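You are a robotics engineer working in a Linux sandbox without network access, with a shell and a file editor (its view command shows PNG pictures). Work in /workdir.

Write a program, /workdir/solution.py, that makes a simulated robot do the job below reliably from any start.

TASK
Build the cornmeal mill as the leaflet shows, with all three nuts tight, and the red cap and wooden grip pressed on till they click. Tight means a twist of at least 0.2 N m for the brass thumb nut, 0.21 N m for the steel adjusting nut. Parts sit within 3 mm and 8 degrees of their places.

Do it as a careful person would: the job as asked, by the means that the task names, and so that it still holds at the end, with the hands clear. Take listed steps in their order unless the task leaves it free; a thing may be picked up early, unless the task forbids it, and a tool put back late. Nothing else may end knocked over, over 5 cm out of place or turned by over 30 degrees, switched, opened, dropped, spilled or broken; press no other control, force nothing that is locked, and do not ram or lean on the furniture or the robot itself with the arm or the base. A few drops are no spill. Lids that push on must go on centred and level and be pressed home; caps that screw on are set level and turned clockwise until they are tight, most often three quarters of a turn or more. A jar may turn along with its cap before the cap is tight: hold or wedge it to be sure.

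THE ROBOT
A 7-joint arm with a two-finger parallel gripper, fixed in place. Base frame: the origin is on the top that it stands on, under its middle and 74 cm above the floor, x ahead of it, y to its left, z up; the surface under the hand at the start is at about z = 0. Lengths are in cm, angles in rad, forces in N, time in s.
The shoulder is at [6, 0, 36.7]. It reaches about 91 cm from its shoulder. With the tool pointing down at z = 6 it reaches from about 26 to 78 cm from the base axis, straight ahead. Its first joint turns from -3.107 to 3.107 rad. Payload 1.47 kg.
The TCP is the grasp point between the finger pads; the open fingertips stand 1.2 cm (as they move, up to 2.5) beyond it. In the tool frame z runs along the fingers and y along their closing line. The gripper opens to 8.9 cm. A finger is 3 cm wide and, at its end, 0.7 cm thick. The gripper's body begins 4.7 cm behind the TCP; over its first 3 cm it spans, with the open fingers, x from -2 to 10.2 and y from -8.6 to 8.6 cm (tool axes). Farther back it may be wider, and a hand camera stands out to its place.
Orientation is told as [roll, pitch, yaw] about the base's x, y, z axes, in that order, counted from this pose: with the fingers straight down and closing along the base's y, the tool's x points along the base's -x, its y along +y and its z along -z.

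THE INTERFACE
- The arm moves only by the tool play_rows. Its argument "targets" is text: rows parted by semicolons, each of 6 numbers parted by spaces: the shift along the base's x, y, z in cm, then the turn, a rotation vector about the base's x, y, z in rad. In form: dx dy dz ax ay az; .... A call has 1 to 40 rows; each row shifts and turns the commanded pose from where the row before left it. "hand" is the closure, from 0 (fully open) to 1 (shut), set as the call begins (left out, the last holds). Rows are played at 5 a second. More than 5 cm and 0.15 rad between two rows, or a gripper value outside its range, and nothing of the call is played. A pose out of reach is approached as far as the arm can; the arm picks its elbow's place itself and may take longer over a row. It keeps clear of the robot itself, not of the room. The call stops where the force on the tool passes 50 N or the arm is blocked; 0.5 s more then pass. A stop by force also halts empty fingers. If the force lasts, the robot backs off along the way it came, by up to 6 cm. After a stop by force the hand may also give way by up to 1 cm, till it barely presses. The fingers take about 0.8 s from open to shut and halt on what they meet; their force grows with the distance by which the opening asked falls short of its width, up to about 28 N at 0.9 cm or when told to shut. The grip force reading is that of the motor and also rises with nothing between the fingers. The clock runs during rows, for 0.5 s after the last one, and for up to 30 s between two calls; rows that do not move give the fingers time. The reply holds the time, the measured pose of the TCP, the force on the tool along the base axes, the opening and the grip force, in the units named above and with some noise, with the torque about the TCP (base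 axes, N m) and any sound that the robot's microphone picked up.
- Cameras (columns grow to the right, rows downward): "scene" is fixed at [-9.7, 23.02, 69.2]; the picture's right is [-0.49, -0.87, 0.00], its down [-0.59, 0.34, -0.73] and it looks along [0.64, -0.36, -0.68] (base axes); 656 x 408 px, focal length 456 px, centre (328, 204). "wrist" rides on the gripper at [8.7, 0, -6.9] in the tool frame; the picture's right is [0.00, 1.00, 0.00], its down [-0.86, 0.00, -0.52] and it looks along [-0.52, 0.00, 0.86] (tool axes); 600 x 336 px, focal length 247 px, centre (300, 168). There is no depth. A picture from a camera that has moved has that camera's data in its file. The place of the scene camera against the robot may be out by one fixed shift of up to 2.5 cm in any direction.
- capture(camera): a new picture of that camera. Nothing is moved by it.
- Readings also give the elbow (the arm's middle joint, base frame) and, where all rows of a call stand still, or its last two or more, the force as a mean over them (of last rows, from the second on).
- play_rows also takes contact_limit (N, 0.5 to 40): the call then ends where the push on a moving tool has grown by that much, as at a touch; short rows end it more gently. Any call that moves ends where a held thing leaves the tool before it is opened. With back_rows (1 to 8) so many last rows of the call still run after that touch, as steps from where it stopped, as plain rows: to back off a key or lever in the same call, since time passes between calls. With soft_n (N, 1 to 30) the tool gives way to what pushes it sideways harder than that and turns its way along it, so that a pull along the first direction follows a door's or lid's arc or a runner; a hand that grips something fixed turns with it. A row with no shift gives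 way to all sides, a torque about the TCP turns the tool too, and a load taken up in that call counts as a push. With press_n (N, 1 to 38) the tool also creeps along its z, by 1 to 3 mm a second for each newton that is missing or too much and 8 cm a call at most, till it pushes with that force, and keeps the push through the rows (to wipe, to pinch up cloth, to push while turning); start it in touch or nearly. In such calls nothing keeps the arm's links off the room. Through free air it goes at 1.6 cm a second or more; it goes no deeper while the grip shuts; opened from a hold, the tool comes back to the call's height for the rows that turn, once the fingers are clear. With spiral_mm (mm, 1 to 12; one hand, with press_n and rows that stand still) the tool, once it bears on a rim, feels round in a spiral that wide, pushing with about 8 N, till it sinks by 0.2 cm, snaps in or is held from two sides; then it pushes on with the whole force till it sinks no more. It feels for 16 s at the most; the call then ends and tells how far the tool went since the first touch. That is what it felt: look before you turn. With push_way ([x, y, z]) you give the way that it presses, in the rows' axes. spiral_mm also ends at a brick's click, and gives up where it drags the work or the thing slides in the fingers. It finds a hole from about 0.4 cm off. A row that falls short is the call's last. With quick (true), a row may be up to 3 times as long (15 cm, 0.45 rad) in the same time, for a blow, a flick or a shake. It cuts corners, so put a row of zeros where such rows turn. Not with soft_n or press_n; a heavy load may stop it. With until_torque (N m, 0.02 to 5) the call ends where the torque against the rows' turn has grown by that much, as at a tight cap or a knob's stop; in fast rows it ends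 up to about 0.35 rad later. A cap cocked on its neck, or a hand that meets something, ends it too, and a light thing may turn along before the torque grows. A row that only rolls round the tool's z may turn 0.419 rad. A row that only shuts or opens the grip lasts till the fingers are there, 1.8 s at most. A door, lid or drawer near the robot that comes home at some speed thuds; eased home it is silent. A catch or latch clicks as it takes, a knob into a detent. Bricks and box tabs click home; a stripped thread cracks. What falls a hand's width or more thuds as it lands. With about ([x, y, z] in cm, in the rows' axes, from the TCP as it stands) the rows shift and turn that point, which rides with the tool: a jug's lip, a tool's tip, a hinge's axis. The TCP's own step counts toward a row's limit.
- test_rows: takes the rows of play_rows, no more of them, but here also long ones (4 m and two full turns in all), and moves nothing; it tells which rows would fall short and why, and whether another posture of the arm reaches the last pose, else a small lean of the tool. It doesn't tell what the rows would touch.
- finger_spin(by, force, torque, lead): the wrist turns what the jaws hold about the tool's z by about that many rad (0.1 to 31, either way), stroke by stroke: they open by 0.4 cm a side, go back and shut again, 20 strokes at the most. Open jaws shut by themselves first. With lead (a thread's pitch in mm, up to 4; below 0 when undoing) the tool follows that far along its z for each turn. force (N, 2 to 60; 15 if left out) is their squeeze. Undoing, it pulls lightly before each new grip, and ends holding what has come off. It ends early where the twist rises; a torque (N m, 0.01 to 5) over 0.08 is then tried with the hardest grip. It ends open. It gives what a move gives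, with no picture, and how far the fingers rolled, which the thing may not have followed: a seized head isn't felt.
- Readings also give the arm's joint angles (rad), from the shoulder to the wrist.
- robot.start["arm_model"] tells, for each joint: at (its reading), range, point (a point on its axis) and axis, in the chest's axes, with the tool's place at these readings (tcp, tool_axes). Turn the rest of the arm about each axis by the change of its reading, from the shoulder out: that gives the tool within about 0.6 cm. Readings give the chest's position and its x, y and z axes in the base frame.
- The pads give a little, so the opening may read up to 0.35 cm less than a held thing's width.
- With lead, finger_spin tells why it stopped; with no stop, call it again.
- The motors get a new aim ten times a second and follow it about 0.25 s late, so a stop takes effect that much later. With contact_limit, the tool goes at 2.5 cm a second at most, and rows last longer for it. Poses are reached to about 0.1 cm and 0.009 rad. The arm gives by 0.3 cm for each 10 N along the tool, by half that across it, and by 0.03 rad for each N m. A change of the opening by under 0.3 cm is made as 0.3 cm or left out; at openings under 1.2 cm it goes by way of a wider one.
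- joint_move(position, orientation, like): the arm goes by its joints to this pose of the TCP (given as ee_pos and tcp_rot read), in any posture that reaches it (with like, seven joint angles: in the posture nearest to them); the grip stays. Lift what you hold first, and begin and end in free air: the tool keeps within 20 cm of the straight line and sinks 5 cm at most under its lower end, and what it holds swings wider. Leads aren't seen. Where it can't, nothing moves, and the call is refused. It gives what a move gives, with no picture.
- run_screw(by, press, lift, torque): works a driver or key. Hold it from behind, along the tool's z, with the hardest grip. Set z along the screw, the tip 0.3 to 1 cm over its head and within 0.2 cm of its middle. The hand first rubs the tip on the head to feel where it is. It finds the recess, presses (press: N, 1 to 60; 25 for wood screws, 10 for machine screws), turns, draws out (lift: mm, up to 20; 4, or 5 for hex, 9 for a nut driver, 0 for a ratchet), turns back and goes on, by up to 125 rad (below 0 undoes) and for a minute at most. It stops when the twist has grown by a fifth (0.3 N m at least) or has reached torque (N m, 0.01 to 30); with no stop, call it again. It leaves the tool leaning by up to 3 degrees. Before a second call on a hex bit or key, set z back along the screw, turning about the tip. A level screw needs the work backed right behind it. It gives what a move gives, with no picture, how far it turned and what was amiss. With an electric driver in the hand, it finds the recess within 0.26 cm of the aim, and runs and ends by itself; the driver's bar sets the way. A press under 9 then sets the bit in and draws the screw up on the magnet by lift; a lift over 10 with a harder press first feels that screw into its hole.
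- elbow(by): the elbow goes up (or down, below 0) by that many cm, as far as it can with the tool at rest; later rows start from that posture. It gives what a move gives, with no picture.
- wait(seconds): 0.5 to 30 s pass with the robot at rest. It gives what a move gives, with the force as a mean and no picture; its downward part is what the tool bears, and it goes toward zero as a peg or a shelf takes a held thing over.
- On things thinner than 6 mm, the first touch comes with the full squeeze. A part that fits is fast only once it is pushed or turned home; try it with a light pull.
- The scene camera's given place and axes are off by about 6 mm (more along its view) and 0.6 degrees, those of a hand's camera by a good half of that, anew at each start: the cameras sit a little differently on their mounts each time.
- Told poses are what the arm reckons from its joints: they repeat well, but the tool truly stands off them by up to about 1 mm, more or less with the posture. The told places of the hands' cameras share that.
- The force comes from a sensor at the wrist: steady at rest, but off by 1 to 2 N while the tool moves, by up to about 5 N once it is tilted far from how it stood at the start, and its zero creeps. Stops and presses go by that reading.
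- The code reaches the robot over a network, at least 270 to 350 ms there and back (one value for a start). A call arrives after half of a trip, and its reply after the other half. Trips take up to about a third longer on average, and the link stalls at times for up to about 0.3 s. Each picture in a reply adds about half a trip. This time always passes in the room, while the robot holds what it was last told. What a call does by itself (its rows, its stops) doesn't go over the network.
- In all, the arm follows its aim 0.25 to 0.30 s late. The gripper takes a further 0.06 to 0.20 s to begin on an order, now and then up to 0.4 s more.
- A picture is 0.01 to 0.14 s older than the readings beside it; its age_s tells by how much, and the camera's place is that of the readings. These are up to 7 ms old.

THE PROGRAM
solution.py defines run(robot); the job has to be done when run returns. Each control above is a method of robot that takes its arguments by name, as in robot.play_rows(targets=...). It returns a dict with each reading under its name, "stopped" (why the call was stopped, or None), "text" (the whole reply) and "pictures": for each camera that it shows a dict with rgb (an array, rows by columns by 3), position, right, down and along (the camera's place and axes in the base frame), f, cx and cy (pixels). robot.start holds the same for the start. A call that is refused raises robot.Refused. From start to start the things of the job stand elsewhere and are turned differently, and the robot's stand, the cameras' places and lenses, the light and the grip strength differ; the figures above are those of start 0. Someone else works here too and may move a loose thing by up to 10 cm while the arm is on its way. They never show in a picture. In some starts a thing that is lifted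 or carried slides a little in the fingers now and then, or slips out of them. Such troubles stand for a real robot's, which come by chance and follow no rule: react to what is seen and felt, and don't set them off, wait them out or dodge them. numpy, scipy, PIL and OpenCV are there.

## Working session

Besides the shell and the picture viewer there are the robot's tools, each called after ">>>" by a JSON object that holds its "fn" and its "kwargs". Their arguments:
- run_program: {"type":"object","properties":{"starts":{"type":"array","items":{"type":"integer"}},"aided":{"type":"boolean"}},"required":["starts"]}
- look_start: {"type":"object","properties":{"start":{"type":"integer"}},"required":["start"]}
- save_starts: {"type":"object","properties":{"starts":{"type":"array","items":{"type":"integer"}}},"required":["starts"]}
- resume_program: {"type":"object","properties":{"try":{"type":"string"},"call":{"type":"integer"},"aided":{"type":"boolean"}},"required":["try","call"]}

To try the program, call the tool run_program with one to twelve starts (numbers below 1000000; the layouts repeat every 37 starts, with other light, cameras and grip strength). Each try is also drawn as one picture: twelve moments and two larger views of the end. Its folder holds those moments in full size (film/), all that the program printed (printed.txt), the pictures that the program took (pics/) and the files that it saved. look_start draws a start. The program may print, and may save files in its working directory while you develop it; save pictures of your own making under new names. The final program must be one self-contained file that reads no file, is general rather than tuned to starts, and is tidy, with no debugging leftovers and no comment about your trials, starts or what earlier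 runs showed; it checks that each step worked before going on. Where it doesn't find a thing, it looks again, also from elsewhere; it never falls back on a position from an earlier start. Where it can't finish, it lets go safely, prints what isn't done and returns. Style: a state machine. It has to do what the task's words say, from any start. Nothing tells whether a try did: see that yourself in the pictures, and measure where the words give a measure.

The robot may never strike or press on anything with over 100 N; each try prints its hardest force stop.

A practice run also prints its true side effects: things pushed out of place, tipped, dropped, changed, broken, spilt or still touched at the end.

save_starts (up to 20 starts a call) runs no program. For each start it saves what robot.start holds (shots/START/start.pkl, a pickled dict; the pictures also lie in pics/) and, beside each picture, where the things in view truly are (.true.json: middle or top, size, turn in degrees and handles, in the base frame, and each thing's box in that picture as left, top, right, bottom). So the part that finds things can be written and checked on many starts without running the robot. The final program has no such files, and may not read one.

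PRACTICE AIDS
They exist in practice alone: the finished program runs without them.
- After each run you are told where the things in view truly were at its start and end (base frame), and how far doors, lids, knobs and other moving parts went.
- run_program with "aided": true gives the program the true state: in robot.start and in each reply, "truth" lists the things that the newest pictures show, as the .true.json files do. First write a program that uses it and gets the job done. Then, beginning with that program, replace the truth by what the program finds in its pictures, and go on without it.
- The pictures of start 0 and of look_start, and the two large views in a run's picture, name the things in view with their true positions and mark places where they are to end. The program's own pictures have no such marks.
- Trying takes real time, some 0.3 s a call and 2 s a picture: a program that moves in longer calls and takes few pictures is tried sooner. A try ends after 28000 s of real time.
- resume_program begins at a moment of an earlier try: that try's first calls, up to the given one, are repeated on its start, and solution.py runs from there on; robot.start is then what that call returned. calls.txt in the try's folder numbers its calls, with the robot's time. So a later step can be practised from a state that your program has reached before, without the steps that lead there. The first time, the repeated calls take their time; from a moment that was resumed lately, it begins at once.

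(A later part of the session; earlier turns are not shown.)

```bash
cd /workdir && cat src/d_vision.py src/e_world.py
```

```text
# ---------------------------------------------------------------- seeing

# colour name: (hue from, hue to in degrees, least saturation, most saturation, most brightness)
COLOURS = {
    "dark": (0, 360, 0.0, 0.42, 0.62), "grey": (0, 360, 0.0, 0.24, 1.0), "pale": (0, 360, 0.0, 0.36, 1.0),
    "lemon": (40, 80, 0.14, 0.62, 1.0), "wood": (12, 50, 0.2, 0.75, 1.0), "brass": (33, 64, 0.3, 1.0, 1.0),
    "bronze": (8, 50, 0.4, 1.0, 1.0), "green": (85, 185, 0.15, 1.0, 1.0), "red": (335, 375, 0.35, 1.0, 1.0),
}


def sample(image, uv, method=cv2.INTER_LINEAR):
    """The image's values at pixel places of any shape (..., 2)."""
    flat = (uv.reshape(-1, 2) - 0.5).astype(np.float32)
    padded = np.concatenate([flat, np.zeros((-len(flat) % 512, 2), np.float32)]).reshape(-1, 512, 2)
    values = cv2.remap(image, padded, None, method, borderMode=cv2.BORDER_REPLICATE)
    return values.reshape(-1, *image.shape[2:])[:len(flat)].reshape(*uv.shape[:-1], *image.shape[2:])


class View:
    """A wrist picture with the place that it was taken from."""

    def __init__(self, picture, opening, correction):
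        axes = Rotation.from_matrix(np.array([picture[key] for key in ("right", "down", "along")], float).T)
        self.told = pose(picture["position"], axes.as_matrix())
        self.tool = self.told @ inv(CAMERA_MOUNT)
        self.focal, self.centre = picture["f"], np.array([picture["cx"], picture["cy"]])
        self.lens = np.array([[self.focal, 0, picture["cx"]], [0, self.focal, picture["cy"]], [0, 0, 1.0]])
        self.correct(correction)
        self.image = cv2.GaussianBlur(np.asarray(picture["rgb"], np.float32), (0, 0), 0.6)
        self.size = np.array(self.image.shape[1::-1])
        self.opening = round(opening, 1)
        self.exact_opening = opening
        self.screens = [(pads(self.opening), self.tool), (hand(self.opening), self.tool)]
        self.cache = {}

    def correct(self, correction):
        """Takes the camera to stand off its told place by `correction`."""
        self.camera = self.told @ correction
        self.back = inv(self.camera)

    def pixels(self, in_camera):
        return in_camera[..., :2] / np.maximum(in_camera[..., 2:], 0.5) * self.focal + self.centre

    def project(self, points, shift=(0, 0, 0)):
        """The pixels of points (n x 3) that are shifted by `shift`; those behind the camera come out mirrored."""
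        matrix = self.lens @ self.back[:3]
        matrix[:, 3] += matrix[:, :3] @ shift
        return cv2.perspectiveTransform(points[None], matrix)[0]

    def shows(self, points, screens=()):
        """Which of the points are in the picture and not hidden."""
        shown = self.inside(self.project(points)) & (apply(self.back, points)[:, 2] > 2)
        shown[shown] = ~self.screened(points[shown], screens)
        return shown

    def inside(self, uv, margin=3):
        return np.all((uv > margin) & (uv < self.size - margin), axis=-1)

    def scale(self, point):
        """Pixels to the centimetre at a point."""
        return self.focal / max(1.0, apply(self.back, point)[2])

    def screened(self, points, things=()):
        """Which points the hand or one of the things hides."""
        result = np.zeros(len(points), bool)
        if not len(points):
            return result
        for grow, screens in ((0.12, self.screens), (0.0, [(thing.kind.shape, thing.frame) for thing in things])):
            for shape, frame in screens:
                back = inv(frame)
                result |= shape.hides(apply(back, points), apply(back, self.camera[:3, 3]), grow - 0.03)
        return result

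    def colour(self, name):
        """Per pixel: 1 for the colour, 0 for another, and 0.5 on the hand."""
        if name not in self.cache:
            hue, saturation, value = cv2.split(cv2.cvtColor(self.image / 255, cv2.COLOR_RGB2HSV))
            first, last, least, most, brightest = COLOURS[name]
            mask = (((hue - first) % 360 <= last - first) & (saturation >= least) & (saturation <= most)
                    & (value <= brightest)).astype(np.float32)
            mask[self.hand_mask()] = 0.5
            mask[[0, -1]] = mask[:, [0, -1]] = 0.5
            self.cache[name] = mask
        return self.cache[name]

    def hand_mask(self):
        if "hand" not in self.cache:
            mask = np.zeros(self.image.shape[:2], np.uint8)
            for shape, frame in self.screens:
                for solid in shape.solids:
                    points = apply(self.back @ frame, solid.skin(1.0))
                    if np.sum(points[:, 2] > 2) > 2:
                        outline = cv2.convexHull(self.pixels(points[points[:, 2] > 2]).astype(np.int32))
                        cv2.fillConvexPoly(mask, outline, 1)
            self.cache["hand"] = cv2.dilate(mask, np.ones((7, 7), np.uint8)) > 0
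        return self.cache["hand"]

    def directions(self, blur):
        """Per pixel: the doubled angle of the edge direction as a vector, of length near 1 on a clear edge."""
        if blur not in self.cache:
            du, dv = (cv2.Sobel(self.image, cv2.CV_32F, *order, scale=1 / 8) for order in ((1, 0), (0, 1)))
            uu, vv, uv = (cv2.GaussianBlur(np.sum(a * b, 2), (0, 0), blur) for a, b in ((du, du), (dv, dv), (du, dv)))
            floor = (1.5 + 0.022 * cv2.GaussianBlur(self.image.mean(2), (0, 0), 2)) ** 2
            field = np.dstack([vv - uu, -2 * uv]) / (uu + vv + floor)[..., None]
            field[self.hand_mask()] = 0
            field[[0, -1]] = field[:, [0, -1]] = 0
            self.cache[blur] = field
        return self.cache[blur]

    def edge_support(self, uv, along, blur):
        """How well the picture's edges agree with edges through `uv` in the directions `along`: -1 to 1."""
        field = sample(self.directions(blur), uv)
        du, dv = along[..., 0], along[..., 1]
        return (field[..., 0] * (du * du - dv * dv) + field[..., 1] * 2 * du * dv) / (du * du + dv * dv + 1e-12)

    def nearest_edges(self, uv, normals, radius):
        """For each place: how far along its normal the best edge lies, and how clear it is (0 to 1)."""
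        steps = np.arange(-radius - 1, radius + 1.01, 0.5)
        across = np.c_[-normals[:, 1], normals[:, 0]]
        places = uv[:, None] + steps[None, :, None] * normals[:, None]
        profile = sum(sample(self.image, places + k * across[:, None], cv2.INTER_CUBIC) for k in (-1, 0, 1)) / 3
        slope = np.linalg.norm(profile[:, 2:] - profile[:, :-2], axis=2)
        steps, inner = steps[2:-2], slope[:, 1:-1]
        merit = np.where((inner >= slope[:, :-2]) & (inner >= slope[:, 2:]),
                         inner * np.exp(-(steps / radius) ** 2), 0)
        rows, best = np.arange(len(uv)), merit.argmax(1)
        before, peak, after = slope[rows, best], slope[rows, best + 1], slope[rows, best + 2]
        offset = steps[best] + np.clip(0.25 * (before - after) / np.minimum(before - 2 * peak + after, -1e-6), -0.3, 0.3)
        clear = np.clip(peak / (6 + 0.1 * profile.mean((1, 2))), 0, 1)
        return offset, np.where(merit.max(1) > 0, clear, 0)


class Sighting:
    """A shape looked for in a view. `place` gives its pose in the camera's frame from the unknowns of a fit."""

    def __init__(self, view, shape, place, screens=(), bare=False):
        self.view, self.shape, self.place, self.screens, self.bare = view, shape, place, screens, bare

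    def select(self, unknowns):
        """Chooses the edge points that show, and returns their pixels and directions."""
        view, in_camera = self.view, self.place(unknowns)
        step = max(self.shape.step, 1.5 * apply(in_camera, self.shape.middle)[2] / view.focal)
        points, tangents = self.shape.edges(inv(in_camera)[:3, 3], step)
        uv = view.pixels(apply(in_camera, points))
        along = view.pixels(apply(in_camera, points + 0.01 * tangents)) - uv
        shown = view.inside(uv) & (apply(in_camera, points)[:, 2] > 2)
        if not self.bare:
            shown[shown] = ~view.screened(apply(view.camera @ in_camera, points[shown]), self.screens)
        self.points, self.share = points[shown], float(shown.mean())
        return uv[shown], along[shown] / (np.linalg.norm(along[shown], axis=1)[:, None] + 1e-12)


def fit(sightings, spread, radii, start=None):
    """Finds the unknowns (about zero, within `spread`) that lay the shapes' edges on the pictures' edges.
    Each round looks for the edges within the next of the `radii` (pixels)."""
    spread = np.asarray(spread, float)
    unknowns = np.zeros(len(spread)) if start is None else np.array(start, float)
    for radius in radii:
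        errors, slopes, weights = [], [], []
        for sighting in sightings:
            uv, along = sighting.select(unknowns)
            if len(uv) < 6:
                continue
            normals = np.c_[along[:, 1], -along[:, 0]]
            offset, clear = sighting.view.nearest_edges(uv, normals, radius)
            moved = [sighting.view.pixels(apply(sighting.place(unknowns + 1e-4 * nudge), sighting.points))
                     for nudge in np.eye(len(spread))]
            slopes.append(np.stack([np.sum((m - uv) * normals, 1) for m in moved], 1) * 1e4)
            errors.append(-offset)
            weights.append(clear ** 2)
        if not errors:
            break
        errors, slopes, weights = np.concatenate(errors), np.vstack(slopes), np.concatenate(weights)
        prior, change = 2.0 / spread ** 2, np.zeros(len(spread))
        for _ in range(8):
            robust = weights / (1 + ((errors + slopes @ change) / max(0.5, radius / 4)) ** 2)
            change = -np.linalg.solve(slopes.T @ (slopes * robust[:, None]) + np.diag(prior),
                                      slopes.T @ (robust * errors) + prior * unknowns)
        unknowns += change
    return unknowns


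def agreement(sightings, unknowns):
    """How well the fitted edges are borne out (up to 1), and the largest share of a shape's edges that shows."""
    support = [np.zeros(4)]
    for sighting in sightings:
        uv, along = sighting.select(unknowns)
        if len(uv):
            support.append(sighting.view.edge_support(uv, along, 0.6))
    return float(np.concatenate(support).mean()), max(sighting.share for sighting in sightings)


def nudged(frame, change):
    """The frame shifted by change[:3] and turned about its origin by change[3:6], both in the outer axes."""
    return pose(frame[:3, 3] + change[:3], rot(change[3:6]) @ frame[:3, :3])


def locate(kind, guess, views, screens=(), shift=0.5, turn=0.1, rise=1e-4, lean=1e-5, radii=(5, 3, 2, 1.5)):
    """Fits a thing's pose near a guess. Returns the pose, the agreement and the share of it that shows."""
    sightings = [Sighting(view, kind.shape, lambda u, back=view.back: back @ nudged(guess, u), screens)
                 for view in views]
    unknowns = fit(sightings, (shift, shift, rise, lean, lean, turn if kind.period else 1e-5), radii)
    return (nudged(guess, unknowns), *agreement(sightings, unknowns))


def colour_share(kind, frame, views, screens=()):
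    """The share of a thing's visible probes that has its colour."""
    probes, hits = apply(frame, kind.probes + [0, 0, 0.05]), [np.full(1, 0.5)]
    for view in views:
        uv = view.project(probes)[view.shows(probes, screens)]
        if len(uv):
            hits.append(sample(view.colour(kind.colour), uv))
    return float(np.concatenate(hits).mean())


def merits(kind, view, places, yaws):
    """How much the view suggests the kind standing at each of the places (n x 3), for each of the yaws."""
    result = np.zeros((len(yaws), len(places)), np.float32)
    middles = apply(view.back, places + kind.shape.middle * UP)
    seen = np.flatnonzero(view.inside(view.pixels(middles), -30) & (middles[:, 2] > 5))
    places, blur = places.astype(np.float32), 1.0 if kind.grid < 0.35 else 2.0 if kind.grid < 0.9 else 3.5
    result[:, seen] = -0.25
    for row, yaw in zip(result, yaws):
        axes, index, spots = rot((0, 0, yaw)), seen, places[seen]
        misses, support = np.zeros((2, len(seen)), np.float32)
        for count, probe in enumerate(kind.probes @ axes.T, 1):
            if len(index):
                misses += 1 - sample(view.colour(kind.colour), view.project(spots, probe), cv2.INTER_NEAREST)
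            if len(index) and count > 0.5 * len(kind.probes):
                keep = np.flatnonzero(misses <= 0.5 * len(kind.probes))
                index, spots, misses, support = index[keep], spots[keep], misses[keep], support[keep]
        for count, (point, tangent) in enumerate(zip(*(part @ axes.T for part in kind.outline)), 1):
            if len(index):
                uv = view.project(spots, point)
                support += view.edge_support(uv, view.project(spots, point + 0.1 * tangent) - uv, blur)
            if len(index) and count % 8 == 0:
                keep = np.flatnonzero(support > 0.1 * count)
                index, spots, misses, support = index[keep], spots[keep], misses[keep], support[keep]
        row[index] = support / len(kind.outline[0]) - 0.3 * misses / len(kind.probes)
    return result


def proposals(kind, views, places, count):
    """The poses among the places at which the views together suggest the kind most, best first."""
    reach = np.linalg.norm(kind.outline[0][:, :2], axis=1).max()
    turns = 1 if kind.period < 1.1 else int(kind.period * reach / (1.6 * kind.grid)) + 1
    yaws = np.arange(turns) * kind.period / turns
    most, total, votes = np.zeros((3, turns, len(places)), np.float32)
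    for view in views:
        merit = merits(kind, view, places, yaws)
        most, total, votes = np.maximum(most, merit), total + merit, votes + (merit != 0)
    merit = (most + total / (1 + votes)).ravel()
    hopeful, best = np.flatnonzero(merit > 0.15), []
    for k in hopeful[np.argsort(-merit[hopeful])[:60 * count]]:
        yaw, place = yaws[k // len(places)], places[k % len(places)]
        if len(best) < count and all(norm(place - frame[:3, 3]) > 3 * kind.grid + 0.3
                                     or abs(wrap(yaw - yaw_of(frame), kind.period or 1)) > 0.4 for frame in best):
            best.append(upright(*place, yaw))
    return best


def best_views(kind, frame, views, screens, count):
    """The views that show most of a thing."""
    points = apply(frame, kind.outline[0][:12])
    ranked = sorted(((view.shows(points, screens).sum() * view.scale(frame[:3, 3]), view) for view in views),
                    key=lambda entry: -entry[0])
    return [view for value, view in ranked[:count] if value > 0]


def calibrate(base, views):
    """Fits the base's pose and the camera's true place on the hand to views from all sides."""
    def correction(u):
        return pose(u[6:9], rot(u[9:12]))

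    sightings = [Sighting(view, BASE.shape, lambda u, told=view.told: inv(told @ correction(u)) @ nudged(base, u))
                 for view in views]
    spread = (1, 1, 0.03, 3e-4, 3e-4, 0.05, 0.4, 0.4, 0.6, 0.01, 0.01, 0.01)
    unknowns = fit(sightings, spread, (7, 5, 3, 2))
    sightings += [Sighting(view, finger_edges(view.exact_opening), lambda u: inv(CAMERA_MOUNT @ correction(u)),
                           bare=True) for view in views]
    unknowns = fit(sightings, spread, (3, 2, 1.5, 1.5), unknowns)
    return nudged(base, unknowns), correction(unknowns), agreement(sightings[:len(views)], unknowns)[0]


def measure_hold(thing, before, after, screens):
    """A thing's pose in the tool's frame, from a view before the fingers closed on it and one after."""
    def gripped(u):
        return nudged(nudged(thing.frame, u), np.r_[u[6] * after.tool[:3, 1], 0, 0, u[7]])

    sightings = [Sighting(before, thing.kind.shape, lambda u: before.back @ nudged(thing.frame, u), screens),
                 Sighting(after, thing.kind.shape, lambda u: after.back @ gripped(u), screens)]
    turn = 0.05 if thing.kind.period else 1e-5
    unknowns = fit(sightings, (0.2, 0.2, 0.05, 1e-5, 1e-5, turn, 0.2, turn), (6, 4, 2.5, 1.5, 1.5))
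    print('measure', unknowns[[0, 1, 2, 5, 6, 7]], agreement(sightings[1:], unknowns))  #D
    return inv(after.tool) @ gripped(unknowns)


def track_hold(kind, held, view):
    """The held thing's pose in the tool's frame, allowing for a slip between the pads."""
    pivot, mount = pose((0, 0, fingertip(view.opening) - 0.7)), view.back @ view.tool

    def slipped(u):
        return nudged(pivot, u) @ inv(pivot) @ held

    sightings = [Sighting(view, kind.shape, lambda u: mount @ slipped(u))]
    unknowns = fit(sightings, (0.3, 0.02, 0.3, 0.01, 0.1, 0.01), (8, 5, 3, 2, 1.5))
    print('track', unknowns, agreement(sightings, unknowns), agreement(sightings, 0 * unknowns))  #D
    return held


# ---------------------------------------------------------------- what stands where

def gap(shape, frame, other, other_frame, cap=3.0):
    """About how far two shapes are apart, up to `cap`."""
    relative = inv(other_frame) @ frame
    apart = norm(apply(relative, shape.middle) - other.middle) - shape.radius - other.radius
    if apart > cap:
        return cap
    near = other.distance(apply(relative, shape.skin), cap)
    return near if near < -0.3 else min(near, shape.distance(apply(inv(relative), other.skin), cap))


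class World:
    """The things found so far."""

    def __init__(self):
        self.things = []

    def all(self, *kinds):
        return [thing for thing in self.things if thing.kind in kinds]

    def first(self, kind):
        return next(iter(self.all(kind)), None)

    def screens(self, *but):
        """The things that can hide others."""
        return [thing for thing in self.things if thing not in but and thing.kind not in TRAYS]

    def floor(self, points):
        """The height of the table, or of a tray's floor, under the points."""
        points = np.atleast_2d(points)
        heights = np.zeros(len(points))
        for thing in self.all(*TRAYS):
            local = apply(inv(thing.frame), np.c_[points[:, :2], heights])
            heights[np.all(np.abs(local[:, :2]) < thing.kind.shape.high[:2], axis=1)] = TRAY_FLOOR
        return heights

    def places(self, grid, near=None, within=None):
        """A grid of places where things can stand: round a point, or all over the arm's reach."""
        centre, radius = (ARM_AXIS, 94.0) if near is None else (near, within)
        steps = np.arange(-radius, radius + 1e-6, grid)
        points = np.stack(np.meshgrid(centre[0] + steps, centre[1] + steps, [0.0]), -1).reshape(-1, 3)
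        points = points[(np.linalg.norm(points[:, :2] - centre[:2], axis=1) <= radius) & (points[:, 0] > 0)]
        for thing in self.all(BASE, LEAFLET):
            local, shape = apply(inv(thing.frame), points)[:, :2], thing.kind.shape
            points = points[np.any((local < shape.low[:2]) | (local > shape.high[:2]), axis=1)]
        points[:, 2] = self.floor(points)
        return points

    def rate(self, kind, guess, views, but=()):
        """Fits a thing near a guess. Returns how sure that is (up to 1) and its pose."""
        screens = self.screens(*but)
        views = best_views(kind, guess, views, screens, 5)
        if not views:
            return 0.0, guess
        widest = min(9.0, max(4.0, 2 * kind.grid * views[0].scale(guess[:3, 3])))
        radii = np.geomspace(widest, 1.5, 4 + (widest > 5)).round(1)
        frame, agreed, share = locate(kind, guess, views, screens, shift=2 * kind.grid, turn=0.2, radii=radii)
        colour = colour_share(kind, frame, views, screens)
        return agreed * min(1.0, 0.3 + share) * (0.35 + 0.65 * colour), frame

    def search(self, kinds, views, near=None, within=None):
        """Adds those of the kinds (one entry for each thing wanted) that the views show; returns the new things."""
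        rated = []
        for kind in dict.fromkeys(kinds):
            places = self.places(kind.grid, near, within)
            if kind in (BASE, LEAFLET, *TRAYS):
                places[:, 2] = 0
            rated += [(*self.rate(kind, guess, views), kind)
                      for guess in proposals(kind, views, places, 3 + kinds.count(kind))]
        wanted, found = list(kinds), []
        for sureness, frame, kind in sorted(rated, key=lambda entry: -entry[0]):
            free = kind in TRAYS and all(norm(frame[:3, 3] - other.position) > 22 for other in self.all(*TRAYS))
            free = free or kind not in TRAYS and all(
                gap(kind.shape, frame, other.kind.shape, other.frame) > -0.15 for other in self.screens())
            DEBUG.append((kind.name, round(sureness, 2), frame[:2, 3].round(1).tolist(), round(math.degrees(yaw_of(frame))), free and kind in wanted))  #D
            if sureness > SURE and kind in wanted and free:
                wanted.remove(kind)
                found.append(Thing(kind, frame))
                self.things.append(found[-1])
        return found


DEBUG = []  #D
SURE = 0.3
TRAYS = (GREY_TRAY, YELLOW_TRAY)
PARTS = [BOX, LOWER, BEARING, UPPER, HOUSING, THUMB_NUT, THUMB_NUT, HOPPER, CRANK, SPACER, STEEL_NUT, GRIP, CAP]
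```

```bash
cd /workdir && cat src/f_arm.py src/g_plan.py
```

```text
# ---------------------------------------------------------------- the arm

DOWNWARD = np.diag([-1.0, 1.0, -1.0])
EASY = np.array([PI, PI, 0, PI, 0, PI, 2.2])


class Setback(Exception):
    """A step did not go as meant."""


def hand_axes(yaw, tilt=0.0, roll=0.0):
    """The tool's axes. At yaw 0 the camera is on the -x side; a positive tilt raises it over the fingers."""
    return rot((0, 0, yaw)) @ rot((0, tilt, 0)) @ rot((roll, 0, 0)) @ DOWNWARD


def bearing(point):
    return math.atan2(point[1] - ARM_AXIS[1], point[0] - ARM_AXIS[0])


class Kinematics:
    """The arm's joints, from the model that the robot tells."""

    def __init__(self, start):
        model, chest = start["arm_model"], np.array(start["chest position"])
        self.rest, self.limits = np.array(model["at"]), np.array(model["range"]).T
        self.points, self.axes = np.array(model["point"]) + chest, np.array(model["axis"], float)
        self.axes /= np.linalg.norm(self.axes, axis=1)[:, None]
        self.tool = pose(model["tcp"] + chest, Rotation.from_matrix(np.array(model["tool_axes"]).T).as_matrix())

    def forward(self, joints):
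        """The tool's pose, and a point on each joint's axis with its direction."""
        turn, shift, points, axes = np.eye(3), np.zeros(3), np.empty((7, 3)), np.empty((7, 3))
        for k, change in enumerate(joints - self.rest):
            points[k], axes[k] = turn @ self.points[k] + shift, turn @ self.axes[k]
            turn = turn @ rot(self.axes[k] * change)
            shift = points[k] - turn @ self.points[k]
        return pose(shift, turn) @ self.tool, points, axes

    def solve(self, target, seed=None):
        """Joint angles for a pose, well inside their ranges and with the elbow upright; None if there are none."""
        heading = bearing(target[:3, 3] - 24 * target[:3, 2])
        if seed is None:
            seed = (heading, 0.3, 0, 1.4, 0, 0.9, wrap(heading - math.atan2(-target[0, 1], target[1, 1]) - PI))
        joints = np.array(seed, float)
        for _ in range(40):
            tool, points, axes = self.forward(joints)
            error = np.r_[(target[:3, 3] - tool[:3, 3]) / 30, rotvec(target[:3, :3] @ tool[:3, :3].T)]
            slopes = np.vstack([np.cross(axes, tool[:3, 3] - points).T / 30, axes.T])
            pull = (np.clip(joints, -EASY, EASY) - joints) * (0, 0, 0.3, 0.6, 0.15, 0, 0.6)
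            damping = np.eye(6) * (1e-5 + 0.05 * error @ error)
            change = pull + slopes.T @ np.linalg.solve(slopes @ slopes.T + damping, error - slopes @ pull)
            if np.abs(change).max() < 4e-3 and np.abs(error).max() < 1e-3:
                break
            joints += change * min(1.0, 0.5 / np.abs(change).max())
            joints[:6] = np.clip(joints[:6], self.limits[0, :6] + 0.08, self.limits[1, :6] - 0.08)
            joints[6] = wrap(joints[6])
        return joints if np.abs(error).max() < 2e-3 and joints[3] > 0.55 and abs(joints[6]) < 2.8 else None

    def links(self, joints):
        """The tool's pose, and the middles of balls of 5 cm radius that cover the forearm and the wrist."""
        tool, points, axes = self.forward(joints)
        forearm = points[5] - np.arange(0, 36, 3.0)[:, None] * axes[4]
        wrist = tool[:3, 3] - np.array([[21.0], [24.0], [27.0]]) * tool[:3, 2]
        return tool, np.vstack([forearm, wrist, (points[5] + wrist[1]) / 2])


class Arm:
    """The robot's controls, in terms of poses."""

    def __init__(self, robot):
        self.robot, self.reading = robot, robot.start
        self.correction = np.eye(4)

    @property
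    def tool(self):
        return pose(self.reading["ee_pos"], hand_axes(*self.reading["tcp_rot"][::-1]))

    @property
    def joints(self):
        return np.array(self.reading["joint angles"])

    @property
    def opening(self):
        return self.reading["opening"]

    @property
    def force(self):
        return np.array(self.reading["wrist_force"])

    def play(self, rows, **options):
        """Plays up to 40 rows; tells why they were stopped, if they were."""
        text = ";".join(" ".join(f"{value:.5f}" for value in row) for row in rows)
        self.reading = self.robot.play_rows(targets=text, **options)
        return self.reading["stopped"]

    def rows_to(self, target, step=2.0, turn=0.12):
        tool = self.tool
        whole = np.r_[target[:3, 3] - tool[:3, 3], rotvec(target[:3, :3] @ tool[:3, :3].T)]
        count = min(40, max(1, math.ceil(max(norm(whole[:3]) / step, norm(whole[3:]) / turn))))
        return [whole / count] * count

    def line(self, target, step=2.0, **options):
        return self.play(self.rows_to(target, step), **options)

    def shift(self, shift, step=2.0, **options):
        return self.line(shifted(self.tool, shift), step, **options)

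    def settle(self, target, point=(0, 0, 0), within=0.015):
        """Brings a point of the tool exactly to where it is in the target pose."""
        for _ in range(6):
            tool = self.tool
            miss, turn = apply(target, point) - apply(tool, point), rotvec(target[:3, :3] @ tool[:3, :3].T)
            if norm(miss[:2]) < within and abs(miss[2]) < 0.08 and norm(turn) < 0.008:
                break
            self.play([np.r_[miss, np.zeros(3)] if norm(turn) < 0.008 else self.rows_to(target, 5)[0], np.zeros(6)])

    def swing(self, target, joints):
        angles = Rotation.from_matrix(target[:3, :3] @ DOWNWARD).as_euler("xyz")
        try:
            self.reading = self.robot.joint_move(position=target[:3, 3].tolist(), orientation=angles.tolist(),
                                                 like=joints.tolist())
        except self.robot.Refused as refusal:
            raise Setback(f"a move was refused ({refusal})") from refusal
        return self.reading["stopped"]

    def grip(self, opening):
        self.play([np.zeros(6)] * 4, hand=float(np.clip(1 - opening / WIDEST, 0, 1)))

    def rest(self, seconds=0.5):
        self.reading = self.robot.wait(seconds=seconds)

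    def look(self):
        self.rest()
        return View(self.robot.capture(camera="wrist")["pictures"]["wrist"], self.opening, self.correction)


class Pilot:
    """Keeps the arm clear of things. `load` is the held thing's shape with its pose in the tool's frame."""

    def __init__(self, arm, kinematics, world):
        self.arm, self.kinematics, self.world = arm, kinematics, world

    def obstacles(self, but=()):
        found = [(thing.kind.shape, thing.frame) for thing in self.world.things if thing not in but]
        return found + [(STAND, np.eye(4))] + [(WALL, thing.frame) for thing in self.world.all(LEAFLET)]

    @staticmethod
    def room(bodies, obstacles, cap=3.0, table=True):
        """The least gap, up to `cap`, between the bodies and the obstacles or the table."""
        for shape, frame in bodies:
            if table:
                cap = min(cap, float((shape.skin @ frame[2, :3]).min() + frame[2, 3]))
            for other, other_frame in obstacles:
                cap = gap(shape, frame, other, other_frame, cap)
                if cap < 0:
                    return cap
        return cap

    def arm_room(self, joints, obstacles, cap=3.0):
        balls = self.kinematics.links(joints)[1]
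        return min(shape.distance(apply(inv(frame), balls), cap + 5) for shape, frame in obstacles
                   if shape is not STAND) - 5 if len(obstacles) > 1 else cap

    def room_at(self, joints, opening, load, obstacles, cap=3.0):
        tool = self.kinematics.forward(joints)[0]
        bodies = [(pads(opening), tool), (hand(opening), tool)] + ([(load[0], tool @ load[1])] if load else [])
        return min(self.room(bodies, obstacles, cap), self.arm_room(joints, obstacles, cap))

    def route(self, start, goal, opening, load=None, but=()):
        """Postures that lead clear of all things from one posture to another, as low as can be; or None."""
        obstacles, forward = self.obstacles(but), self.kinematics.forward
        ends = [self.room_at(joints, opening, load, obstacles) for joints in (start, goal)]

        def clear(first, second, margin):
            count = int(max(norm(forward(first)[0][:3, 3] - forward(second)[0][:3, 3]) / 1.5,
                            np.abs(second - first).max() / 0.07)) + 2
            shares = np.arange(1, count + 1) * 0.618 % 1
            return all(self.room_at(first + share * (second - first), opening, load, obstacles, margin + 0.1) > margin
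                       for share in shares)

        def raised(joints, height):
            tool = forward(joints)[0]
            if height < tool[2, 3] + 1:
                return joints
            return self.kinematics.solve(shifted(tool, (height - tool[2, 3]) * UP), joints)

        lowest = min(forward(joints)[0][2, 3] for joints in (start, goal))
        for height in lowest + np.arange(0, 40, 3.0):
            first, second = raised(start, height), raised(goal, height)
            if (first is not None and second is not None and clear(first, second, 2.0)
                    and (first is start or clear(start, first, min(1.5, ends[0] - 0.2)))
                    and (second is goal or clear(second, goal, min(1.5, ends[1] - 0.2)))):
                return first, second
        return None

    def travel(self, target, load=None, but=(), joints=None):
        """Takes the tool to a pose: straight up, across by the joints and straight down."""
        arm, forward = self.arm, self.kinematics.forward
        start, goal = arm.joints, self.kinematics.solve(target) if joints is None else joints
        found = None if goal is None else self.route(start, goal, round(arm.opening, 1), load, but)
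        if found is None:
            raise Setback("there is no clear way")
        first, second = found
        stopped = first is not start and arm.line(forward(first)[0], 3.0)
        legs = math.ceil(max(abs(second[0] - first[0]) / 1.2, np.abs(second - first).max() / 3.2, 0.1))
        for leg in range(1, legs + 1):
            between = first + (second - first) * leg / legs
            stopped = stopped or arm.swing(forward(between)[0], between)
        stopped = stopped or (second is not goal and arm.line(target, 3.0))
        if stopped:
            raise Setback(f"the arm was stopped on its way ({stopped})")

    def viewpoint(self, point, distance, twist=0.0, tilt=0.5, roll=0.0, aside=0.0, above=0.0):
        """A pose, with its posture, from which the camera looks at a point; or None if it is not free."""
        axes = hand_axes(bearing(point) + PI + twist, tilt, roll)
        mount = axes @ CAMERA_MOUNT[:3]
        target = pose(point - mount @ [aside, -above, distance, 1], axes)
        joints = self.kinematics.solve(target)
        if joints is None or self.room_at(joints, WIDEST, None, self.obstacles()) < 2.5:
            return None
        return target, joints


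# ---------------------------------------------------------------- how things are held

TURNS = 24


class Grasp:
    """The tool's pose in a thing's frame. The hand comes and goes along `way`; `loose` is the opening for that."""

    def __init__(self, frame, width, cost, way=UP, slack=1.4):
        self.frame, self.width, self.cost, self.way = frame, width, cost, np.asarray(way, float)
        self.loose = round(min(WIDEST, width + slack), 1)


def side_grasps(width, low, tilts, loss=0.4, at=(0, 0), turns=range(TURNS), most=PAD_HALF, slack=1.4):
    """Rings of grasps on an upright wall, one ring for each tilt, the best first. The pads reach down to the
    height `low`; tilted, they hold nearer to their lowest corner, so as to lose at most `loss` of the wall."""
    rings = []
    for rank, tilt in enumerate(tilts):
        inset = min(most, loss / max(abs(math.sin(tilt)), 1e-6))
        touch = np.array([(inset - PAD_HALF) * math.copysign(1, tilt), 0, fingertip(width)])
        spot = np.array([*at, low + inset * abs(math.sin(tilt))])
        axes = {turn: hand_axes(2 * PI * turn / TURNS, tilt) for turn in turns}
        rings.append({turn: Grasp(pose(spot - axes[turn] @ touch, axes[turn]), width, 0.25 * rank, UP, slack)
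                      for turn in turns})
    return rings


def rim_grasps():
    """Grasps on the hopper's sloping wall, with one finger inside it."""
    slope, rings = math.atan2(4.71 - 2.14, 4.2 - 0.88), []
    for side in (-1, 1):
        axes = hand_axes(0, 0, -side * slope)
        frame = pose(np.array([0, side * 4.52, 4.2]) + axes[:, 2] * (1.7 - fingertip(0.4)), axes)
        ring = {turn: upright(yaw=2 * PI * turn / TURNS) @ frame for turn in range(TURNS)}
        rings.append({turn: Grasp(tool, 0.4, 0.0, -tool[:3, 2], 1.8) for turn, tool in ring.items()})
    return rings


ANY_TILT = (0.0, 0.25, -0.25, 0.5, -0.45, 0.7, -0.6)
STEEP = (0.6, 0.55, 0.65, 0.5, 0.7)
ACROSS_CRANK = [turn for turn in range(TURNS) if turn % 12 in (11, 0, 1)]
GRASPS = {
    BOX: side_grasps(1.6, 0.75, ANY_TILT[:4], 1.5, (0, -6.05), (6, 18)),
    DOWEL: side_grasps(0.98, 1.65, (0.25, 0.35, -0.45), 1.0, most=2.2, slack=0.9),
    LOWER: side_grasps(5.74, 0.3, STEEP, slack=1.0),
    BEARING: side_grasps(2.12, 0.13, STEEP, 0.22),
    UPPER: side_grasps(2.28, 5.3, (0.0, 0.5, 0.6), 1.0),
    HOUSING: side_grasps(5.18, 4.3, STEEP),
    THUMB_NUT: side_grasps(2.42, 0.45, ANY_TILT[:1]),
    HOPPER: rim_grasps(),
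    CRANK: side_grasps(3.4, 0.15, ANY_TILT, 0.3, turns=ACROSS_CRANK),
    SPACER: side_grasps(2.9, 0.13, ANY_TILT, 0.22),
    STEEL_NUT: side_grasps(3.04, 0.3, ANY_TILT[:1]),
    GRIP: side_grasps(2.94, 2.4, ANY_TILT, 1.0),
    CAP: side_grasps(1.74, 0.35, ANY_TILT),
}
SHIFTING_GRASPS = {
    BOX: side_grasps(6.5, 1.0, ANY_TILT, 0.8, turns=(6, 18)),
    LOWER: side_grasps(5.74, 0.3, ANY_TILT),
    BEARING: side_grasps(2.12, 0.13, ANY_TILT, 0.22),
    UPPER: side_grasps(2.28, 5.3, ANY_TILT, 1.0),
    HOUSING: side_grasps(5.18, 4.3, ANY_TILT + (0.85,)),
    THUMB_NUT: side_grasps(2.42, 0.3, ANY_TILT),
    CRANK: side_grasps(0.79, 1.5, ANY_TILT, 0.6, (CRANK_PIN_X, 0)),
    STEEL_NUT: side_grasps(3.04, 0.2, ANY_TILT),
}


class Step:
    """One part of the leaflet: its seat on the base, and the heights of its foot at which it meets a guide on its
    way down. It may be let go `short` above its seat, and `finish` names the state that makes it fast. Where it
    sits on a part that has play, `rider` is that part with the seat on it."""

    def __init__(self, kind, seat, gates, finish="check", short=0.0, rider=None):
        self.kind, self.seat, self.gates = kind, seat, gates
        self.finish, self.short, self.rider = finish, short, rider


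LOWER_TOP = DECK + 1.77
UPPER_FOOT = LOWER_TOP + 0.88
UPPER_TOP, SHOULDER, HOUSING_TOP = UPPER_FOOT + 8.61, UPPER_FOOT + 7.34, DECK + 5.78
DOWEL_FOOT = 4.65
STEPS = (
    [Step(BOX, upright(0, SLOT_MOUTH + 4.15, APRON), (), "push")]
    + [Step(DOWEL, upright(x, 0, DOWEL_FOOT), (DECK,)) for x in (-DOWEL_X, DOWEL_X)]
    + [Step(LOWER, upright(0, 0, DECK), (SPINDLE_TOP, DOWEL_FOOT + 3), short=0.4),
       Step(BEARING, upright(0, 0, LOWER_TOP), (SPINDLE_TOP,)),
       Step(UPPER, upright(0, 0, UPPER_FOOT), (SPINDLE_TOP,)),
       Step(HOUSING, upright(0, 0, DECK), (SPINDLE_TOP, UPPER_FOOT + 1.57, STUD_TOP))]
    + [Step(THUMB_NUT, upright(x, 0, DECK + 0.62), (STUD_TOP,), "screw") for x in (-STUD_X, STUD_X)]
    + [Step(HOPPER, upright(0, 0, HOUSING_TOP - 0.88), (SPINDLE_TOP, HOUSING_TOP), rider=(HOUSING, upright())),
       Step(CRANK, upright(0, 0, SHOULDER), (SPINDLE_TOP, UPPER_TOP), rider=(UPPER, upright())),
       Step(SPACER, upright(0, 0, UPPER_TOP), (SPINDLE_TOP,)),
       Step(STEEL_NUT, upright(0, 0, UPPER_TOP + 0.85), (SPINDLE_TOP,), "screw"),
       Step(GRIP, upright(CRANK_PIN_X, 0, SHOULDER + 1.2), (SHOULDER + 3.5,), "press",
            rider=(CRANK, upright(CRANK_PIN_X))),
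       Step(CAP, upright(0, 0, SPINDLE_TOP - 0.8), (SPINDLE_TOP,), "press")])


def box_poses(depth):
    """The box's poses on the base as it goes in nose first, clear of a tray's rim, and is set level."""
    def nose_at(inside, height, dip):
        return pose((0, SLOT_MOUTH + inside, height), rot((-dip, 0, 0))) @ upright(0, -4.15)
    return [nose_at(-1.1, APRON + 0.65, 0.17), nose_at(depth, APRON + 0.15, min(0.17, 0.8 / depth)),
            nose_at(depth, APRON + 0.05, 0.0)]


class Plan:
    """A grasp, and the poses through which the held thing goes to where it is let go."""

    def __init__(self, grasp, poses, parking=False):
        self.grasp, self.poses, self.parking = grasp, poses, parking


class Planner:
    """Chooses grasps that the arm reaches, clear of everything, both where a thing is and where it goes."""

    def __init__(self, pilot):
        self.pilot, self.world, self.kinematics = pilot, pilot.world, pilot.kinematics

    def strain(self, tool, openings, obstacles, rise=6.0):
        """How awkward a pose of the tool is, and the rise from it; infinite if it can't be taken."""
        joints = self.kinematics.solve(tool)
        if joints is None or self.kinematics.solve(shifted(tool, rise * UP), joints) is None:
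            return math.inf
        room = min(1.0, self.pilot.arm_room(joints, obstacles) - 0.5)
        for opening in openings:
            if room > 0.2:
                room = self.pilot.room([(hand(opening), tool), (pads(opening), shifted(tool, UP))], obstacles, room)
        if room > 0.2:
            walls = [(shape, frame) for shape, frame in obstacles if frame[2, 3] < 3 and shape is not BASE.shape]
            room = self.pilot.room([(pads(max(openings)), tool)], walls, room, table=False)
        if room <= 0.2:
            return math.inf
        return (1.5 * (1 - room) + 0.4 * max(0, abs(joints[6]) - 1.8) + max(0, 0.8 - joints[3])
                + max(0, joints[3] - 2.8) + max(0, abs(joints[4]) - 1.0))

    def pick_strain(self, kind, frame, grasp, but):
        obstacles = self.pilot.obstacles(but)
        own = [] if kind is HOPPER else [(kind.shape, frame)]
        return self.strain(frame @ grasp.frame, (grasp.loose,), obstacles + own)

    def put_strain(self, kind, poses, grasp, but):
        obstacles, total = self.pilot.obstacles(but), 0.0
        for frame in poses[::-1]:
            openings = (round(grasp.width, 1), grasp.loose) if frame is poses[-1] else (round(grasp.width, 1),)
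            total = max(total, self.strain(frame @ grasp.frame, openings, obstacles, 3.0))
            if total == math.inf:
                break
        return total

    def best(self, kind, frame, rings, poses, period, but, but_at_goal=None):
        """The cheapest grasp that takes a thing from `frame` through the poses, which may be turned by any multiple
        of `period`. Returns the cost and the plan."""
        def wrist(tool):
            return abs(wrap(bearing(tool[:3, 3]) - math.atan2(-tool[0, 1], tool[1, 1]) - PI))

        def turned(change):
            return [each @ upright(yaw=2 * PI * change / TURNS) for each in poses]

        stride, options, known = max(1, round(period * TURNS / (2 * PI))), [], {}
        for number, ring in enumerate(rings):
            for turn, grasp in ring.items():
                for change in range(0, TURNS, stride):
                    twists = wrist(frame @ grasp.frame), wrist(turned(change)[-1] @ grasp.frame)
                    options.append((grasp.cost + 0.05 * sum(twists), number, turn, change))
        least, plan = math.inf, None
        for cost, number, turn, change in sorted(options):
            if cost >= least - 0.1:
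                break
            grasp, start, goal = rings[number][turn], ("pick", number, turn), ("put", number, (turn + change) % TURNS)
            if start not in known:
                known[start] = self.pick_strain(kind, frame, grasp, but)
            if cost + known[start] < least and goal not in known:
                known[goal] = self.put_strain(kind, turned(change), grasp, but_at_goal or but)
            if cost + known[start] + known.get(goal, math.inf) < least:
                least, plan = cost + known[start] + known[goal], Plan(grasp, turned(change))
        return least, plan

    def to_seat(self, thing, frame, step):
        """The plan that takes a thing from `frame` to the step's seat, or None."""
        base = self.world.first(BASE).frame
        if step.kind is BOX:
            routes = [[base @ each for each in box_poses(depth)] for depth in (6.5, 5.6, 4.7)]
            routes = [poses for poses in routes if self.box_fits(thing, poses)]
        else:
            heights = step.gates[0] + 0.5 - step.seat[2, 3], step.short
            routes = [[shifted(base @ step.seat, height * UP) for height in heights]]
        plans = (self.best(step.kind, frame, GRASPS[step.kind], poses, step.kind.period, (thing,))[1]
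                 for poses in routes)
        return next(filter(None, plans), None)

    def box_fits(self, box, poses):
        others = self.pilot.obstacles((box, self.world.first(BASE)))
        return all(self.pilot.room([(BOX.shape, frame)], others, table=False) > 0.15 for frame in poses)

    def free_spots(self, thing):
        """Poses on the trays where a thing has room, the roomiest and handiest first."""
        others, kind, spots = self.pilot.obstacles((thing,)), thing.kind, []
        yaws = np.arange(0, kind.period, PI / 4) if kind.period > 1.1 else [yaw_of(thing.frame)]
        for tray_ in self.world.all(*TRAYS):
            for x in (-8, -4, 0, 4, 8):
                for y in (-10, -5, 0, 5, 10):
                    for yaw in yaws:
                        middle = apply(tray_.frame, (x, y, TRAY_FLOOR))
                        frame = upright(*middle, yaw) @ upright(*-kind.shape.middle[:2])
                        room = self.pilot.room([(kind.shape, frame)], others, 4.0, table=False)
                        if room > 1.0:
                            spots.append((abs(norm(middle - ARM_AXIS) - 48) / 10 - room / 2, len(spots), frame))
        return [frame for _, _, frame in sorted(spots)]

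    def parking(self, thing, step):
        """The plan that sets a thing down where it can be taken to its seat from, or None."""
        rings = SHIFTING_GRASPS.get(thing.kind, []) + GRASPS[thing.kind]
        rings = [{turn: grasp for turn, grasp in ring.items()
                  if self.pick_strain(thing.kind, thing.frame, grasp, (thing,)) < math.inf} for ring in rings]
        for spot in self.free_spots(thing)[:60]:
            plan = self.best(thing.kind, thing.frame, rings, [spot], thing.kind.period, (thing,))[1]
            if plan and self.to_seat(thing, plan.poses[-1], step):
                return Plan(plan.grasp, plan.poses, parking=True)
        return None
```

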